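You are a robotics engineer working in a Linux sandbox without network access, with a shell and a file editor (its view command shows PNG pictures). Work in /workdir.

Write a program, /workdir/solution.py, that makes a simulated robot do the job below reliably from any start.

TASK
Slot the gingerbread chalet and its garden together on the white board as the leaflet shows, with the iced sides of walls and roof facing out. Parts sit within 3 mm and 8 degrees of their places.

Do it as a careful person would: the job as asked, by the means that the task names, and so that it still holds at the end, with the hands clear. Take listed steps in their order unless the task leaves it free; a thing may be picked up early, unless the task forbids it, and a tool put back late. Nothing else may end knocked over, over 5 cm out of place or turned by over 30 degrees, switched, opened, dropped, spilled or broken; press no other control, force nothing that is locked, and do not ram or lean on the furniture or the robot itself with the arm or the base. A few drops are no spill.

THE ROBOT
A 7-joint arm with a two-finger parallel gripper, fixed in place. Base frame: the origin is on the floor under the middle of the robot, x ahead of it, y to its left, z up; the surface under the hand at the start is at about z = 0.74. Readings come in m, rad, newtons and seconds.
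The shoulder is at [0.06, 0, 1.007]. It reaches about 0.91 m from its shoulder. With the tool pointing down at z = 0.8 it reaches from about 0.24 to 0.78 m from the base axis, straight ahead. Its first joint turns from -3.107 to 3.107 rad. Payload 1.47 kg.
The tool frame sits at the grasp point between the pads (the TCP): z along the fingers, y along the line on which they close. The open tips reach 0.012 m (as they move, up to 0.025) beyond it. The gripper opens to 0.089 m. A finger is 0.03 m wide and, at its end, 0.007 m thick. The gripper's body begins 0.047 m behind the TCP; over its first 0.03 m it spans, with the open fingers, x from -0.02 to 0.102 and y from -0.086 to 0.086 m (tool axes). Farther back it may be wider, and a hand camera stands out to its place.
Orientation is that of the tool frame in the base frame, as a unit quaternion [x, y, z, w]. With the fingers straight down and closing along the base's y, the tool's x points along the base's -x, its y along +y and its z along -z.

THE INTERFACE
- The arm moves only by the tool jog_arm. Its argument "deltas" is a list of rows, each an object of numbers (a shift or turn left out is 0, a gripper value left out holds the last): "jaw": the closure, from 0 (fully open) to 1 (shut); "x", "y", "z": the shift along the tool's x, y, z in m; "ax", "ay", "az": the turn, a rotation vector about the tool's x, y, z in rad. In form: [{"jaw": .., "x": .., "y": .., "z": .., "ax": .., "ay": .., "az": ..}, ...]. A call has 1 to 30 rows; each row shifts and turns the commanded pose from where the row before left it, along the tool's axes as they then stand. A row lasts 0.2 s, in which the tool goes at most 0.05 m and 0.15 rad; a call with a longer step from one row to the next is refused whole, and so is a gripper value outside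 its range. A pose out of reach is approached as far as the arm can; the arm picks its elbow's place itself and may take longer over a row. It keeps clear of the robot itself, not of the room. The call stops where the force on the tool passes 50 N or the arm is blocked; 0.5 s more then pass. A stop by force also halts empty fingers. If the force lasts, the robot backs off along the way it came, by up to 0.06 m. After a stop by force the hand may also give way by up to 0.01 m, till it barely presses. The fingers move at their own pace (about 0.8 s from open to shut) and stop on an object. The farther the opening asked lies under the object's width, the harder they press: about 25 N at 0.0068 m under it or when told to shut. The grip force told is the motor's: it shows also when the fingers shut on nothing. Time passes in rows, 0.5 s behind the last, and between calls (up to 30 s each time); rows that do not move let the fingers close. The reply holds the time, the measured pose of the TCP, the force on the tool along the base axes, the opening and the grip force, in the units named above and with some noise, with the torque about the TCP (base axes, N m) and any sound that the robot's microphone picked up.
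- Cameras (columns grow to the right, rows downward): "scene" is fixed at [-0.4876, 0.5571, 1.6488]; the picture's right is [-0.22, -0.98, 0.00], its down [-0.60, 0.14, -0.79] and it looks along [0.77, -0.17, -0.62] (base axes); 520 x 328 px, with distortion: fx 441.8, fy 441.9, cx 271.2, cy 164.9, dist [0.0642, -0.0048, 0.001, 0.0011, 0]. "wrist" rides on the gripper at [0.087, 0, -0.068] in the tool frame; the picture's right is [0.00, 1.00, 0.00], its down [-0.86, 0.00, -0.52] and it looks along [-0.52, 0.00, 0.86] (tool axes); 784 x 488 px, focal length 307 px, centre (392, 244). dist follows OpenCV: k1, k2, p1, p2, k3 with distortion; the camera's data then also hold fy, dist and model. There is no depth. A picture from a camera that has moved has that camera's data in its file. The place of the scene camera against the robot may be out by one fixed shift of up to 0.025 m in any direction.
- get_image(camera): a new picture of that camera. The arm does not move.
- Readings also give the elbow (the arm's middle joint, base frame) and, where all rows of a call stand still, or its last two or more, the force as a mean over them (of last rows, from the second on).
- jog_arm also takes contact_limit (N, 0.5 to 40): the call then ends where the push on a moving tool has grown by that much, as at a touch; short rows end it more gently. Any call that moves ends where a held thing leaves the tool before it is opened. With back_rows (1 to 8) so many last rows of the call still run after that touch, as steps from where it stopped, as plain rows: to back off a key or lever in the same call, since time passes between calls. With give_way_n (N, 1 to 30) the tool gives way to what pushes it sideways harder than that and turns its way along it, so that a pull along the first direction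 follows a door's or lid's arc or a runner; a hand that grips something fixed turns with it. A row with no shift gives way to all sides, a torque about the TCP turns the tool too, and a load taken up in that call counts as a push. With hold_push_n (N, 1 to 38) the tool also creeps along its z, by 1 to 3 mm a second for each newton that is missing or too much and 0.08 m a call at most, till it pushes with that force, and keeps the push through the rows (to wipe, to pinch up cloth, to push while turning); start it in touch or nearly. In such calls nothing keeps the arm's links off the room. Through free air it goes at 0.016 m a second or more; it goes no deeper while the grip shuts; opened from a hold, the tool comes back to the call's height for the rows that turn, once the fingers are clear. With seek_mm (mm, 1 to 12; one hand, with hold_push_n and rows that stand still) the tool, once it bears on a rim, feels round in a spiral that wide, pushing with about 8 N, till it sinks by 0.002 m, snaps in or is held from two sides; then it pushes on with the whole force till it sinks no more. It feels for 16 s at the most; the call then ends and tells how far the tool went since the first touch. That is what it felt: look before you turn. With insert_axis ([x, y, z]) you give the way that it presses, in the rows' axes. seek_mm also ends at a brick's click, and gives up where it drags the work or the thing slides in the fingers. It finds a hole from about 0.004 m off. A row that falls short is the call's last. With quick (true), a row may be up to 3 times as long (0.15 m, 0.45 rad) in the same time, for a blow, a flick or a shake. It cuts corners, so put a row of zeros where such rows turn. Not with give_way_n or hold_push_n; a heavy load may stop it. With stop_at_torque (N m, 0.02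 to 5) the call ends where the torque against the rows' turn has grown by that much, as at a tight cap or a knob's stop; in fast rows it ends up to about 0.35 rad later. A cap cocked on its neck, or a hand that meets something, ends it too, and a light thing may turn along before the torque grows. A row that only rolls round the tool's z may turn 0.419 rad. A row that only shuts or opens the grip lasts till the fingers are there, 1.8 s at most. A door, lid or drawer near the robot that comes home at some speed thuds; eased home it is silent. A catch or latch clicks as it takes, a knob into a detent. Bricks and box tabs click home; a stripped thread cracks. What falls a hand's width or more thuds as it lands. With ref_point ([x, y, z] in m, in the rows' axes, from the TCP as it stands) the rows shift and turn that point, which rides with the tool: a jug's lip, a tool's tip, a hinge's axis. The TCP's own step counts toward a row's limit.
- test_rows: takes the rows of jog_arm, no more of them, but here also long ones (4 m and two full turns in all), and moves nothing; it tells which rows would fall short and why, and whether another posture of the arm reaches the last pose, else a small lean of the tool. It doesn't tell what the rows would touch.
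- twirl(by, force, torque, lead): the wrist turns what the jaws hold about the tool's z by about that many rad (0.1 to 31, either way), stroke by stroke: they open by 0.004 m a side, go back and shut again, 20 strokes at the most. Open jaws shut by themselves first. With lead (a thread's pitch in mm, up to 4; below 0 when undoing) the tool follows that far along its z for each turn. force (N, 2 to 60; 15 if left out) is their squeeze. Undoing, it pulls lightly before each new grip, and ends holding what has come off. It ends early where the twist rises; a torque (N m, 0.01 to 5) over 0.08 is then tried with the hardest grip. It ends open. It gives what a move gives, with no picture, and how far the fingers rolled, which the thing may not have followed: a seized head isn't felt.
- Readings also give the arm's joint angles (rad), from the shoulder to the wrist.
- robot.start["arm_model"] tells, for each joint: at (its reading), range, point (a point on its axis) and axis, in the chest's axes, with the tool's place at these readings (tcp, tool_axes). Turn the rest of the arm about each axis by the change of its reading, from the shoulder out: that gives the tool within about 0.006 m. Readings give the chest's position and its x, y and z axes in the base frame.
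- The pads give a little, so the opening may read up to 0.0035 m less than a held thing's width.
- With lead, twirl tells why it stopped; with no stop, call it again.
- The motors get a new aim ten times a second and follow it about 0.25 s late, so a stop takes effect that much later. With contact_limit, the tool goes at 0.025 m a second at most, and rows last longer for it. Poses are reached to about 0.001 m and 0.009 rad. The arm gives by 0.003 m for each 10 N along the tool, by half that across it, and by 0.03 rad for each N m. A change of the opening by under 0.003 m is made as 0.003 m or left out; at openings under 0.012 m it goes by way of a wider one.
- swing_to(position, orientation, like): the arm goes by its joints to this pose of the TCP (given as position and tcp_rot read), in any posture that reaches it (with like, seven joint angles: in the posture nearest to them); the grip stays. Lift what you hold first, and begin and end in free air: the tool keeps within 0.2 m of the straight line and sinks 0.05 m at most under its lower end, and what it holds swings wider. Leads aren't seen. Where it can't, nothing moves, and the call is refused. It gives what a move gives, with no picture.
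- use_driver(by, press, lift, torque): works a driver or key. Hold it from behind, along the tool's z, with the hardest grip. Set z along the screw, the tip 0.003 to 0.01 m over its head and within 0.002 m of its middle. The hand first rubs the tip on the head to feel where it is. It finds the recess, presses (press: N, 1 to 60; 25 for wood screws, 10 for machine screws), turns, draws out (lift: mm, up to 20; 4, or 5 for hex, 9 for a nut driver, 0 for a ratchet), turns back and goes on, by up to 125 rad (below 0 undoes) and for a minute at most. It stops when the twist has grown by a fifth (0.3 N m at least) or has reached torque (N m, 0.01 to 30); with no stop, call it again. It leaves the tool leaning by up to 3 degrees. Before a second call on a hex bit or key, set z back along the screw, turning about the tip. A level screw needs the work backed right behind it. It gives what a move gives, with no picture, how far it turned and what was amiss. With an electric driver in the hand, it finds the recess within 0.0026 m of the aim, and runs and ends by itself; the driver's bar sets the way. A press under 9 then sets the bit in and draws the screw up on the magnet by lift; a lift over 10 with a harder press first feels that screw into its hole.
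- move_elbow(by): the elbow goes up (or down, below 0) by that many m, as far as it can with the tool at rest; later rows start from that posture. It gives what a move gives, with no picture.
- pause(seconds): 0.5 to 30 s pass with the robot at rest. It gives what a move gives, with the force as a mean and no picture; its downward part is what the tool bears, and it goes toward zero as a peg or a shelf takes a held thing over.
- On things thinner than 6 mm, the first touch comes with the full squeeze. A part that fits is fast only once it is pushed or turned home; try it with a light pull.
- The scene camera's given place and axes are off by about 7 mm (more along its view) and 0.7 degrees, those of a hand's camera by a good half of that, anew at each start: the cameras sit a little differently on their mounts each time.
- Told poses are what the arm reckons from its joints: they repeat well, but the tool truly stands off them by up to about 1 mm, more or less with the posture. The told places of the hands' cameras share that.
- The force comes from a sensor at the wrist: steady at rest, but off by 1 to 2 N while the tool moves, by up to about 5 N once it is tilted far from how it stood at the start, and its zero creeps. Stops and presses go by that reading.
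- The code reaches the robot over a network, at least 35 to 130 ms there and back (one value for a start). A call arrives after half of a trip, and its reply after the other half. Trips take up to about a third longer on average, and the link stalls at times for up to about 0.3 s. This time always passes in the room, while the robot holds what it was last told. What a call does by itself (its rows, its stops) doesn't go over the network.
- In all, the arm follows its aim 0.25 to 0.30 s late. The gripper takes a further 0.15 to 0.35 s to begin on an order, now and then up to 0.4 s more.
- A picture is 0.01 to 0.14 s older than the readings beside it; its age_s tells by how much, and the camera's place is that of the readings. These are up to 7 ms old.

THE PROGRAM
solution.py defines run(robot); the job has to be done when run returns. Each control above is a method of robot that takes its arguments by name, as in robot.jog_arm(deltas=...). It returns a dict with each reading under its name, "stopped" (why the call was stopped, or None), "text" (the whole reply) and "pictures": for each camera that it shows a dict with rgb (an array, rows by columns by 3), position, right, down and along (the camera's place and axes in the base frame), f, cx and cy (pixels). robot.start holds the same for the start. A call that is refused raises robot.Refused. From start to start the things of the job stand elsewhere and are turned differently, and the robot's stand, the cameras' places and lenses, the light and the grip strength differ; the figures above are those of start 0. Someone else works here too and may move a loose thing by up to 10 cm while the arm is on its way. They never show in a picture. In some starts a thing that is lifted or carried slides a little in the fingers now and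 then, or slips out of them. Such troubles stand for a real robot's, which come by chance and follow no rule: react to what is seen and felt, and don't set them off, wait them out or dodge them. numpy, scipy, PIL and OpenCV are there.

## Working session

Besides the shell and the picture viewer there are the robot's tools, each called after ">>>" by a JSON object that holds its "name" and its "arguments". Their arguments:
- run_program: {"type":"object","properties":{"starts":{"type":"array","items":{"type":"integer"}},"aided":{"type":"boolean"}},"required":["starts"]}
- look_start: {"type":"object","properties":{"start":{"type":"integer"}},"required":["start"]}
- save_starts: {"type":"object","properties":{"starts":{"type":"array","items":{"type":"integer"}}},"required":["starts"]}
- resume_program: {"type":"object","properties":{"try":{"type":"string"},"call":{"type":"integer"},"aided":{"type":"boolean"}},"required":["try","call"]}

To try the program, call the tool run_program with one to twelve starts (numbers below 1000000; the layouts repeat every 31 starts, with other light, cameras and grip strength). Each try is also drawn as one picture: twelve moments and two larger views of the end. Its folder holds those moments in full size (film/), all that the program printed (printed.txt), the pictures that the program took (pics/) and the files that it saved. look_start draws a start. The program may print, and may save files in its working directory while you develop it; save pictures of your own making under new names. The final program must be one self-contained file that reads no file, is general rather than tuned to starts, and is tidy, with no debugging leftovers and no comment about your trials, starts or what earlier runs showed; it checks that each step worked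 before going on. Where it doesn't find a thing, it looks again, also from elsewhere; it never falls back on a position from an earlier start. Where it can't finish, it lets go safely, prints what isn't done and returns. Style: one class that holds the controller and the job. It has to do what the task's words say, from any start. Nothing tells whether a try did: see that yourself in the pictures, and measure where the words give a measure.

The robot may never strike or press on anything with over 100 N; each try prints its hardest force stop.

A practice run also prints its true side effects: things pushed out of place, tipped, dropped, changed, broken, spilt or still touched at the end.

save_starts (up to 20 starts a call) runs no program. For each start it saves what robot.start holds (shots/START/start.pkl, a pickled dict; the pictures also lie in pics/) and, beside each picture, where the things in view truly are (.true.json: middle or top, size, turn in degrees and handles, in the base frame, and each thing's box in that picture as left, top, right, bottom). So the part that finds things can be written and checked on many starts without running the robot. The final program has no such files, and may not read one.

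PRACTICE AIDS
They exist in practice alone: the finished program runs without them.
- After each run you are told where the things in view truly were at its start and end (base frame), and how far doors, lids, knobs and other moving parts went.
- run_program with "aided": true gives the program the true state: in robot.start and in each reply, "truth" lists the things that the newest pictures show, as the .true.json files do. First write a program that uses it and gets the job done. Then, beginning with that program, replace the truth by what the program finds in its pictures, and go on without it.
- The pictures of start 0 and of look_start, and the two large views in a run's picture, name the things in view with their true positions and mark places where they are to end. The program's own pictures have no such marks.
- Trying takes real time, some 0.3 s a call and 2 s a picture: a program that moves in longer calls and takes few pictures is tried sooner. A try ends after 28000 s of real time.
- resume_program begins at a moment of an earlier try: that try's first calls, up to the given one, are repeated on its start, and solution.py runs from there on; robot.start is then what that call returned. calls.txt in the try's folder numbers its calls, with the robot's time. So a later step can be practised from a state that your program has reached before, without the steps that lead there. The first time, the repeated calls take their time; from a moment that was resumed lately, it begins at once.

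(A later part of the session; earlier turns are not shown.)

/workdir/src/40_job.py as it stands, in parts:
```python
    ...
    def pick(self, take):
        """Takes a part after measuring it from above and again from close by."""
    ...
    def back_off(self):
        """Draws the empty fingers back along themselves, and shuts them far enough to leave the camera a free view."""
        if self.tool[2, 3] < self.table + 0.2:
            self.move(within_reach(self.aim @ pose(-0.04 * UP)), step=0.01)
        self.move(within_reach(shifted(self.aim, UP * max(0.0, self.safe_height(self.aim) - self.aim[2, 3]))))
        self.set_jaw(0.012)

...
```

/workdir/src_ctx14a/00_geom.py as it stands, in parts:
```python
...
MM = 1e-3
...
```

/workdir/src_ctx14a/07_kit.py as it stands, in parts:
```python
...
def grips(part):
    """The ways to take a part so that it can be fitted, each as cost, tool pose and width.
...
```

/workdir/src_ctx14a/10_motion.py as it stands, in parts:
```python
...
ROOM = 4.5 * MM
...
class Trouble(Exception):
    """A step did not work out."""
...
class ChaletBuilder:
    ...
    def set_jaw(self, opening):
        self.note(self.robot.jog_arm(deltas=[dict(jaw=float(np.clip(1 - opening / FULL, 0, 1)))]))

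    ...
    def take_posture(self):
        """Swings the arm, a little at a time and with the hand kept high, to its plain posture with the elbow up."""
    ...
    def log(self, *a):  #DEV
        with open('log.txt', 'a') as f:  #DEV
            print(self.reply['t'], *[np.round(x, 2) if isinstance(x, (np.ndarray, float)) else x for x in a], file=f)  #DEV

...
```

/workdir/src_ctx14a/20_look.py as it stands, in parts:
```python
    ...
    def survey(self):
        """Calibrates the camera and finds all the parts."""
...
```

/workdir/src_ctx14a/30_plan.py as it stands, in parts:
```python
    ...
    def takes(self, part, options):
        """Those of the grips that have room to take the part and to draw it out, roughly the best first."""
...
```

```bash
cd /workdir; cat > t83.py <<'E'
import glob,re,collections,numpy as np,sys
def picks(pat):
    R=[]
    for f in sorted(glob.glob(pat)):
        cur=None
        for l in open(f):
            w=l.split()
            if len(w)<3: continue
            if w[1] in('PLAN','STOPOVER','TURNOVER','DRAG'):
                cur=None
                if w[1]=='PLAN': cur=[f.split('/')[-2],w[0],w[2],[]];R.append(cur)
            if w[1]=='clasp' and cur: cur[3].append((float(w[2]),float(w[3])))
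    return [r for r in R if r[3]]
if __name__=='__main__':
  R=picks(sys.argv[1] if len(sys.argv)>1 else '/workdir/runs/0[345]*/log.txt');np.set_printoptions(precision=1,suppress=True,linewidth=200)
  for k in ('wall','gable','plank','beam','chimney','red_fir','white_fir','toadstool'):
    S=[r[3] for r in R if r[2]==k]
    if not S: continue
    f0=np.array([s[0][1] for s in S]);mx=np.array([max(x[1] for x in s) for s in S])
    print(k,len(S),'first',np.percentile(f0,[5,25,50,75,95]),'tries',np.percentile([len(s) for s in S],[50,90,100]),'>7:',(mx>7).sum(),'first>7:',(f0>7).sum(),'top',np.sort(mx)[-5:],'final',np.percentile([s[-1][1] for s in S],[5,50,95]))
    A=collections.defaultdict(list)
    for s in S:
        for o,F in s:
            A[round(o*2.5)/2.5].append(F)
            if F>7: break
    print('    ',' '.join(f'{o}:{len(v)}x{np.median(v):.1f}' for o,v in sorted(A.items()) if len(v)>2))
E
python3 t83.py
```

```text
wall 70 first [0.3 1.2 1.7 2.2 3.2] tries [5. 6. 6.] >7: 1 first>7: 1 top [ 4.1  4.2  4.3  4.3 14.7] final [2.8 3.6 4.1]
     7.6:26x3.7 8.0:285x0.5
gable 70 first [1.3 1.5 1.7 1.9 2.2] tries [6. 6. 6.] >7: 0 first>7: 0 top [4.  4.  4.1 4.1 4.1] final [3.  3.5 4. ]
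     7.6:25x3.5 8.0:366x0.6
plank 153 first [2.8 3.3 3.8 4.7 6. ] tries [1. 1. 4.] >7: 1 first>7: 1 top [ 6.2  6.3  6.4  6.7 23.3] final [2.8 3.8 5.9]
     29.6:5x5.7 30.0:102x4.0 30.4:46x3.4
beam 43 first [4.6 4.9 5.2 5.6 7.3] tries [1. 1. 4.] >7: 3 first>7: 3 top [7.  7.  7.3 7.8 8.8] final [4.6 5.2 6.2]
     18.0:43x5.2
chimney 58 first [ 0.   1.1  2.4 10.4 21.4] tries [ 2.5  9.  24. ] >7: 18 first>7: 17 top [18.1 21.1 23.1 24.3 27.8] final [2.  2.3 3.2]
     18.0:8x1.6 18.4:10x0.9 18.8:12x0.1 19.2:15x1.4 19.6:27x1.8 20.0:22x1.5 20.4:23x2.6
red_fir 125 first [ 2.5  4.2  5.   5.6 27. ] tries [ 1.  2. 13.] >7: 13 first>7: 13 top [27.1 27.2 27.3 27.4 27.6] final [2.6 4.9 5.8]
     5.2:11x26.9 5.6:34x5.2 6.0:73x4.6 37.6:4x1.0 38.0:5x1.2 38.4:3x2.3
white_fir 102 first [4.1 4.6 5.1 5.4 5.8] tries [1. 1. 2.] >7: 1 first>7: 1 top [ 5.8  5.8  5.9  6.  27.3] final [4.1 5.1 5.8]
     5.6:29x5.1 6.0:72x5.1
toadstool 48 first [1.7 2.  2.3 2.7 3.1] tries [1. 2. 4.] >7: 0 first>7: 0 top [3.1 3.1 3.1 3.3 3.4] final [2.  2.4 3.1]
     24.8:6x2.2 25.2:48x2.3 25.6:3x2.7
```

```bash
cd /workdir && cat exp.sh; python3 - <<'E'
from t83 import *
print([(r[0][:3]+'_'+r[0][9:],r[3][:2]) for r in picks('/workdir/runs/0[345]*/log.txt') if r[2]=='red_fir' and r[3][0][1]>7])
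E
cat > e24.py <<'E'

def run(robot):
    b=ChaletBuilder(robot);b.take_posture();b.set_jaw(.012);b.survey()
    def trial(part,width):
        asks=dict(chimney=(20.6,20.4,20.2,20.0,19.8,19.6),red_fir=(5.5,5.3,5.1,4.9,4.7),beam=(17.1,16.8,16.5))[part.kind]
        for a in asks:
            out=[]
            for k in range(7):
                b.set_jaw(a*MM);out.append(b.squeeze);o=b.opening;b.set_jaw(width+2*ROOM+(k%3)*.004)
                if out[-1]>7: break
            print(part.kind,a,round(o*1000,1),out)
            if out[-1]>7: break
        raise Trouble('')
    b.clasp=trial
    for kind in ('chimney','red_fir','beam'):
        part=[t for t in b.things if t.kind==kind][0];take=next(b.takes(part,grips(part)),None)
        try: take and b.pick(take)
        except Trouble as e: b.back_off()
E
./exp.sh e24.py
```

```text
#!/bin/bash
cd /workdir; cat src/*.py $1 > solution.py; python3 -c "import ast;ast.parse(open('solution.py').read())"
[('030_142', [(5.2, 26.9), (5.6, 4.8)]), ('031_171', [(4.9, 26.8), (5.2, 4.9)]), ('032_161', [(5.6, 27.0), (6.0, 4.8)]), ('033_5', [(5.3, 27.2), (5.3, 5.3)]), ('034_5', [(5.3, 27.4), (5.3, 5.2)]), ('035_10', [(5.1, 27.1), (5.1, 5.0)]), ('035_10', [(5.1, 26.9), (5.1, 5.1)]), ('035_2', [(4.8, 23.2), (5.2, 4.0)]), ('035_5', [(5.3, 27.3), (5.3, 4.8)]), ('035_5', [(5.3, 26.5), (5.3, 4.8)]), ('038_154', [(5.1, 27.1), (5.7, 4.4)]), ('039_212', [(5.2, 26.8), (5.2, 4.7)]), ('039_217', [(5.6, 27.6), (5.6, 5.5)])]
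```

>>> {"name": "run_program", "arguments": {"starts": [365,370,360,371], "aided": true}}

```text
start 365: the program ran to its end; ended at 459 s after 285 calls; force stops 0; side effects: none; picture: runs/054_start365/film.png
truly, at the start (base frame, m): gingerbread board middle [0.377, 0.357, 0.748], turned -46.0 degrees; gingerbread side wall middle [0.179, 0.505, 0.783], turned -49.0 degrees; gingerbread gable middle [0.247, 0.564, 0.798], turned -49.0 degrees; gingerbread side wall middle [0.213, 0.534, 0.783], turned -49.0 degrees; gingerbread gable middle [0.281, 0.594, 0.798], turned -49.0 degrees; gingerbread roof plank middle [0.483, 0.106, 0.744], turned -131.0 degrees; gingerbread roof plank middle [0.546, 0.185, 0.744], turned -119.0 degrees; gingerbread roof plank middle [0.702, 0.332, 0.744], turned -125.0 degrees; gingerbread roof plank middle [0.607, 0.228, 0.744], turned 40.0 degrees; sugar ridge beam middle [0.635, 0.287, 0.746], turned -138.0 degrees; red-dotted fir half middle [0.34, 0.686, 0.789], turned -46.0 degrees; white-dotted fir half middle [0.388, 0.635, 0.784], turned -46.0 degrees; red-dotted fir half middle [0.437, 0.585, 0.789], turned -46.0 degrees; white-dotted fir half middle [0.485, 0.534, 0.784], turned -46.0 degrees; gingerbread chimney middle [0.615, 0.385, 0.759], turned -155.0 degrees; marzipan toadstool middle [0.69, 0.382, 0.759], turned 100.0 degrees
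truly, at the end (base frame, m): gingerbread board middle [0.377, 0.357, 0.748], turned -46.0 degrees; gingerbread side wall middle [0.179, 0.505, 0.783], turned -49.0 degrees; gingerbread gable middle [0.247, 0.564, 0.798], turned -49.0 degrees; gingerbread side wall middle [0.213, 0.534, 0.783], turned -49.0 degrees; gingerbread gable middle [0.281, 0.594, 0.798], turned -49.0 degrees; gingerbread roof plank middle [0.483, 0.106, 0.744], turned -131.0 degrees; gingerbread roof plank middle [0.546, 0.185, 0.744], turned -119.0 degrees; gingerbread roof plank middle [0.702, 0.332, 0.744], turned -125.0 degrees; gingerbread roof plank middle [0.607, 0.228, 0.744], turned 40.0 degrees; sugar ridge beam middle [0.634, 0.286, 0.746], turned -138.0 degrees; red-dotted fir half middle [0.339, 0.685, 0.789], turned -47.0 degrees; white-dotted fir half middle [0.388, 0.635, 0.784], turned -46.0 degrees; red-dotted fir half middle [0.437, 0.585, 0.789], turned -46.0 degrees; white-dotted fir half middle [0.485, 0.534, 0.784], turned -46.0 degrees; gingerbread chimney middle [0.616, 0.385, 0.759], turned -155.0 degrees; marzipan toadstool middle [0.69, 0.382, 0.759], turned 100.0 degrees
chimney 20.6 20.8 [0.0, 0.0, 0.1, 0.1, 0.1, 0.0, 0.1]
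chimney 20.4 20.8 [0.0, 0.0, 0.1, 0.1, 0.0, 0.0, 0.1]
chimney 20.2 20.5 [1.4, 0.3, 0.4, 2.0, 0.4, 0.3, 1.8]
chimney 20.0 20.8 [0.8, 1.5, 0.3, 1.6, 0.8, 2.0, 0.7]
chimney 19.8 20.5 [2.0, 2.8, 0.9, 1.8, 3.2, 0.5, 1.1]
chimney 19.6 20.5 [2.8, 2.9, 2.3, 2.4, 2.5, 2.9, 2.7]
red_fir 5.5 5.9 [0.0, 3.5, 0.1, 0.1, 0.0, 0.1, 2.7]
red_fir 5.3 5.9 [0.7, 0.1, 0.1, 4.1, 0.1, 0.0, 0.0]
red_fir 5.1 5.9 [4.2, 0.3, 5.2, 0.8, 4.6, 0.3, 5.1]
red_fir 4.9 5.9 [5.6, 5.5, 5.5, 5.5, 5.8, 5.0, 5.9]
red_fir 4.7 5.9 [5.4, 4.7, 6.0, 5.7, 5.0, 5.4, 5.1]
beam 17.1 18.2 [2.8, 2.1, 2.9, 3.1, 2.9, 3.2, 2.8]
beam 16.8 18.2 [3.5, 3.1, 3.3, 2.8, 3.7, 3.2, 5.1]
beam 16.5 18.2 [5.7, 5.8, 5.5, 6.0, 6.4, 6.9, 6.0]

start 370: the program ran to its end; ended at 417 s after 266 calls; force stops 0; side effects: none; picture: runs/054_start370/film.png
truly, at the start (base frame, m): gingerbread board middle [0.447, 0.077, 0.748], turned -89.0 degrees; gingerbread side wall middle [0.349, 0.305, 0.783], turned -86.0 degrees; gingerbread gable middle [0.439, 0.312, 0.798], turned -86.0 degrees; gingerbread side wall middle [0.394, 0.308, 0.783], turned -86.0 degrees; gingerbread gable middle [0.484, 0.315, 0.798], turned -86.0 degrees; gingerbread roof plank middle [0.313, -0.179, 0.744], turned 178.0 degrees; gingerbread roof plank middle [0.293, -0.003, 0.744], turned 176.0 degrees; gingerbread roof plank middle [0.637, -0.195, 0.744], turned -10.0 degrees; gingerbread roof plank middle [0.425, -0.132, 0.744], turned 131.0 degrees; sugar ridge beam middle [0.537, -0.157, 0.746], turned 4.0 degrees; red-dotted fir half middle [0.597, 0.305, 0.789], turned -90.0 degrees; white-dotted fir half middle [0.597, 0.235, 0.784], turned -90.0 degrees; red-dotted fir half middle [0.597, 0.165, 0.789], turned -90.0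 degrees; white-dotted fir half middle [0.597, 0.095, 0.784], turned -90.0 degrees; gingerbread chimney middle [0.658, -0.071, 0.759], turned -103.0 degrees; marzipan toadstool middle [0.657, 0.16, 0.759], turned -117.0 degrees
truly, at the end (base frame, m): gingerbread board middle [0.447, 0.077, 0.748], turned -89.0 degrees; gingerbread side wall middle [0.349, 0.305, 0.783], turned -86.0 degrees; gingerbread gable middle [0.439, 0.312, 0.798], turned -86.0 degrees; gingerbread side wall middle [0.394, 0.308, 0.783], turned -86.0 degrees; gingerbread gable middle [0.484, 0.315, 0.798], turned -86.0 degrees; gingerbread roof plank middle [0.313, -0.179, 0.744], turned 178.0 degrees; gingerbread roof plank middle [0.293, -0.003, 0.744], turned 176.0 degrees; gingerbread roof plank middle [0.637, -0.195, 0.744], turned -10.0 degrees; gingerbread roof plank middle [0.425, -0.132, 0.744], turned 131.0 degrees; sugar ridge beam middle [0.537, -0.156, 0.746], turned 4.0 degrees; red-dotted fir half middle [0.597, 0.305, 0.79], turned -90.0 degrees; white-dotted fir half middle [0.597, 0.235, 0.784], turned -90.0 degrees; red-dotted fir half middle [0.597, 0.165, 0.789], turned -90.0 degrees; white-dotted fir half middle [0.597, 0.095, 0.784], turned -90.0 degrees; gingerbread chimney middle [0.657, -0.07, 0.759], turned -103.0 degrees; marzipan toadstool middle [0.657, 0.16, 0.759], turned -117.0 degrees
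chimney 20.6 20.7 [0.0, 0.1, 0.1, 0.0, 0.1, 0.0, 0.1]
chimney 20.4 20.7 [0.2, 0.1, 0.2, 0.1, 0.0, 0.1, 0.1]
chimney 20.2 20.4 [2.0, 0.3, 0.2, 1.4, 0.8, 0.6, 1.6]
chimney 20.0 20.7 [0.5, 2.4, 0.4, 2.3, 0.5, 1.9, 0.8]
chimney 19.8 20.4 [2.3, 2.5, 1.2, 2.7, 2.8, 1.1, 2.1]
chimney 19.6 20.4 [2.3, 2.4, 2.4, 2.4, 2.8, 3.1, 2.9]
red_fir 5.5 6.0 [0.0, 3.3, 0.0, 0.0, 0.0, 0.0, 2.8]
red_fir 5.3 6.0 [0.3, 0.0, 0.0, 4.0, 0.4, 0.1, 0.0]
red_fir 5.1 6.0 [4.3, 0.4, 5.2, 0.3, 4.9, 0.4, 4.5]
red_fir 4.9 6.0 [5.4, 5.3, 5.4, 5.6, 5.4, 5.8, 5.4]
red_fir 4.7 6.0 [5.7, 5.4, 5.6, 5.9, 5.5, 4.8, 5.3]
beam 17.1 18.0 [2.3, 2.3, 2.7, 2.8, 2.6, 2.8, 2.8]
beam 16.8 18.0 [3.6, 3.0, 10.6]

start 360: the program ran to its end; ended at 428 s after 270 calls; force stops 0; side effects: none; picture: runs/054_start360/film.png
truly, at the start (base frame, m): gingerbread board middle [0.23, 0.402, 0.748], turned -42.0 degrees; gingerbread side wall middle [0.012, 0.505, 0.783], turned -43.0 degrees; gingerbread gable middle [0.073, 0.57, 0.798], turned -43.0 degrees; gingerbread side wall middle [0.042, 0.538, 0.783], turned -43.0 degrees; gingerbread gable middle [0.104, 0.603, 0.798], turned -43.0 degrees; gingerbread roof plank middle [0.388, 0.097, 0.744], turned 44.0 degrees; gingerbread roof plank middle [0.401, 0.207, 0.744], turned 46.0 degrees; gingerbread roof plank middle [0.418, 0.271, 0.744], turned 46.0 degrees; gingerbread roof plank middle [0.536, 0.323, 0.744], turned 104.0 degrees; sugar ridge beam middle [0.619, 0.406, 0.746], turned 47.0 degrees; red-dotted fir half middle [0.184, 0.677, 0.789], turned -46.0 degrees; white-dotted fir half middle [0.233, 0.627, 0.784], turned -46.0 degrees; red-dotted fir half middle [0.281, 0.577, 0.789], turned -46.0 degrees; white-dotted fir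 half middle [0.33, 0.527, 0.784], turned -46.0 degrees; gingerbread chimney middle [0.425, 0.573, 0.759], turned -53.0 degrees; marzipan toadstool middle [0.341, 0.192, 0.759], turned 50.0 degrees
truly, at the end (base frame, m): gingerbread board middle [0.23, 0.402, 0.748], turned -42.0 degrees; gingerbread roof plank middle [0.388, 0.097, 0.744], turned 44.0 degrees; gingerbread roof plank middle [0.401, 0.207, 0.744], turned 46.0 degrees; gingerbread roof plank middle [0.418, 0.271, 0.744], turned 46.0 degrees; gingerbread roof plank middle [0.536, 0.323, 0.744], turned 104.0 degrees; sugar ridge beam middle [0.62, 0.406, 0.746], turned 47.0 degrees; white-dotted fir half middle [0.233, 0.627, 0.784], turned -46.0 degrees; red-dotted fir half middle [0.281, 0.577, 0.789], turned -46.0 degrees; white-dotted fir half middle [0.33, 0.527, 0.784], turned -46.0 degrees; gingerbread chimney middle [0.425, 0.574, 0.759], turned -52.0 degrees; marzipan toadstool middle [0.341, 0.192, 0.759], turned 50.0 degrees; red mailer left lid wing middle [0.717, 0.204, 0.741], turned to 0.0 degrees (shut 90.0, open 0.0); red mailer left back ear middle [0.644, 0.144, 0.741], turned to 0.0 degrees (shut 90.0, open 0.0); red mailer left inner wall middle [0.518, 0.14, 0.741], turned to 0.0 degrees (shut 90.0, open 0.0); red mailer left wall top middle [0.544, 0.114, 0.741], turned to 0.0 degrees (shut 90.0, open 0.0); gingerbread leaflet middle [0.485, 0.713, 0.873], turned -42.0 degrees
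truly, parts that move: red mailer left lid wing turns from 90 (shut) to 0 (open) degrees: 0 at the start, 0 to 0 on the way, 0 at the end; red mailer left back ear turns from 90 (shut) to 0 (open) degrees: 0 at the start, 0 to 0 on the way, 0 at the end; red mailer left inner wall turns from 90 (shut) to 0 (open) degrees: 0 at the start, 0 to 0 on the way, 0 at the end; red mailer left wall top turns from 90 (shut) to 0 (open) degrees: 0 at the start, 0 to 0 on the way, 0 at the end
chimney 20.6 20.8 [0.1, 0.1, 0.0, 0.0, 0.1, 0.0, 0.1]
chimney 20.4 20.5 [0.1, 0.0, 0.0, 0.1, 0.0, 0.0, 1.1]
chimney 20.2 20.8 [0.9, 0.3, 1.9, 0.7, 0.6, 1.3, 0.2]
chimney 20.0 20.5 [2.3, 0.6, 2.4, 0.7, 1.9, 1.3, 2.1]
chimney 19.8 20.5 [2.7, 1.2, 2.1, 2.5, 0.7, 2.0, 2.7]
chimney 19.6 20.5 [2.6, 2.6, 2.7, 2.7, 2.9, 3.3, 2.6]
red_fir 5.5 6.5 [0.2, 0.0, 3.1, 0.1, 0.1, 0.1, 0.0]
red_fir 5.3 5.9 [2.7, 0.1, 0.0, 0.0, 4.4, 0.1, 0.1]
red_fir 5.1 5.6 [4.4, 0.1, 5.0, 0.7, 5.1, 0.3, 4.9]
red_fir 4.9 5.6 [5.2, 5.5, 5.8, 5.4, 5.4, 5.4, 5.5]
red_fir 4.7 5.6 [5.7, 5.5, 5.3, 5.9, 5.5, 5.6, 5.4]
beam 17.1 18.0 [2.5, 2.3, 2.6, 2.4, 2.6, 2.6, 2.4]
beam 16.8 18.0 [2.6, 2.6, 2.4, 2.5, 2.3, 2.8, 2.7]
beam 16.5 18.0 [5.7, 11.3]

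start 371: the program ran to its end; ended at 413 s after 274 calls; force stops 0; side effects: none; picture: runs/054_start371/film.png
truly, at the start (base frame, m): gingerbread board middle [0.477, 0.297, 0.748], turned -45.0 degrees; gingerbread side wall middle [0.276, 0.479, 0.783], turned -45.0 degrees; gingerbread gable middle [0.34, 0.543, 0.798], turned -45.0 degrees; gingerbread side wall middle [0.308, 0.511, 0.783], turned -45.0 degrees; gingerbread gable middle [0.371, 0.574, 0.798], turned -45.0 degrees; gingerbread roof plank middle [0.564, 0.059, 0.744], turned -113.0 degrees; gingerbread roof plank middle [0.619, 0.114, 0.744], turned 45.0 degrees; gingerbread roof plank middle [0.667, 0.17, 0.744], turned 45.0 degrees; gingerbread roof plank middle [0.796, 0.253, 0.744], turned 54.0 degrees; sugar ridge beam middle [0.787, 0.158, 0.746], turned -125.0 degrees; red-dotted fir half middle [0.448, 0.617, 0.789], turned -48.0 degrees; white-dotted fir half middle [0.494, 0.564, 0.784], turned -48.0 degrees; red-dotted fir half middle [0.541, 0.512, 0.789], turned -48.0 degrees; white-dotted fir half middle [0.587, 0.459, 0.784], turned -48.0 degrees; gingerbread chimney middle [0.577, 0.416, 0.759], turned -134.0 degrees; marzipan toadstool middle [0.672, 0.255, 0.759], turned 138.0 degrees
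truly, at the end (base frame, m): gingerbread board middle [0.477, 0.297, 0.748], turned -45.0 degrees; gingerbread side wall middle [0.276, 0.479, 0.783], turned -45.0 degrees; gingerbread gable middle [0.34, 0.543, 0.798], turned -45.0 degrees; gingerbread side wall middle [0.308, 0.511, 0.783], turned -45.0 degrees; gingerbread gable middle [0.371, 0.574, 0.798], turned -45.0 degrees; gingerbread roof plank middle [0.564, 0.059, 0.744], turned -113.0 degrees; gingerbread roof plank middle [0.619, 0.114, 0.744], turned 45.0 degrees; gingerbread roof plank middle [0.667, 0.17, 0.744], turned 45.0 degrees; gingerbread roof plank middle [0.796, 0.253, 0.744], turned 54.0 degrees; sugar ridge beam middle [0.787, 0.158, 0.746], turned -125.0 degrees; red-dotted fir half middle [0.448, 0.617, 0.789], turned -49.0 degrees; white-dotted fir half middle [0.494, 0.564, 0.784], turned -48.0 degrees; red-dotted fir half middle [0.541, 0.512, 0.789], turned -48.0 degrees; white-dotted fir half middle [0.587, 0.459, 0.784], turned -48.0 degrees; gingerbread chimney middle [0.577, 0.416, 0.759], turned -134.0 degrees; marzipan toadstool middle [0.672, 0.255, 0.759], turned 138.0 degrees
chimney 20.6 20.6 [0.5, 0.1, 0.1, 0.1, 0.0, 0.1, 0.0]
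chimney 20.4 20.6 [1.3, 0.5, 0.5, 1.2, 0.7, 0.0, 1.5]
chimney 20.2 20.6 [0.7, 1.7, 1.0, 2.4, 0.1, 1.8, 0.3]
chimney 20.0 20.6 [1.0, 1.2, 1.5, 0.6, 2.1, 0.7, 2.4]
chimney 19.8 20.3 [2.4, 2.2, 2.7, 2.8, 3.1, 2.7, 2.7]
chimney 19.6 20.3 [2.8, 2.7, 3.0, 3.0, 2.8, 2.8, 2.9]
red_fir 5.5 5.9 [3.6, 0.0, 0.1, 0.1, 0.1, 3.1, 0.3]
red_fir 5.3 5.9 [0.0, 0.0, 4.1, 0.2, 0.1, 0.0, 4.1]
red_fir 5.1 5.9 [0.0, 5.1, 0.5, 4.9, 0.1, 5.0, 0.0]
red_fir 4.9 5.9 [4.9, 5.5, 5.4, 5.3, 5.6, 5.4, 5.1]
red_fir 4.7 5.9 [4.9, 5.4, 5.6, 5.2, 5.1, 5.7, 5.4]
beam 17.1 17.8 [1.9, 2.2, 2.6, 2.7, 3.5, 3.0, 2.8]
beam 16.8 17.8 [2.6, 2.8, 3.1, 3.2, 2.8, 2.7, 3.2]
beam 16.5 17.8 [6.1, 10.3]
```

```bash
cd /workdir && wc -l src/*.py && cat build.sh
```

```text
   279 src/00_geom.py
   326 src/05_vision.py
   291 src/07_kit.py
   107 src/08_fallen.py
   288 src/10_motion.py
   348 src/20_look.py
   205 src/30_plan.py
   443 src/40_job.py
  2287 total
#!/bin/bash
# ./build.sh = with DEV lines ; ./build.sh final = stripped
cd /workdir
if [ "$1" = final ]; then cat src/*.py | grep -v '#DEV$' > solution.py; else cat src/*.py > solution.py; fi
python3 -c "import ast;ast.parse(open('solution.py').read())" && wc -l solution.py
```

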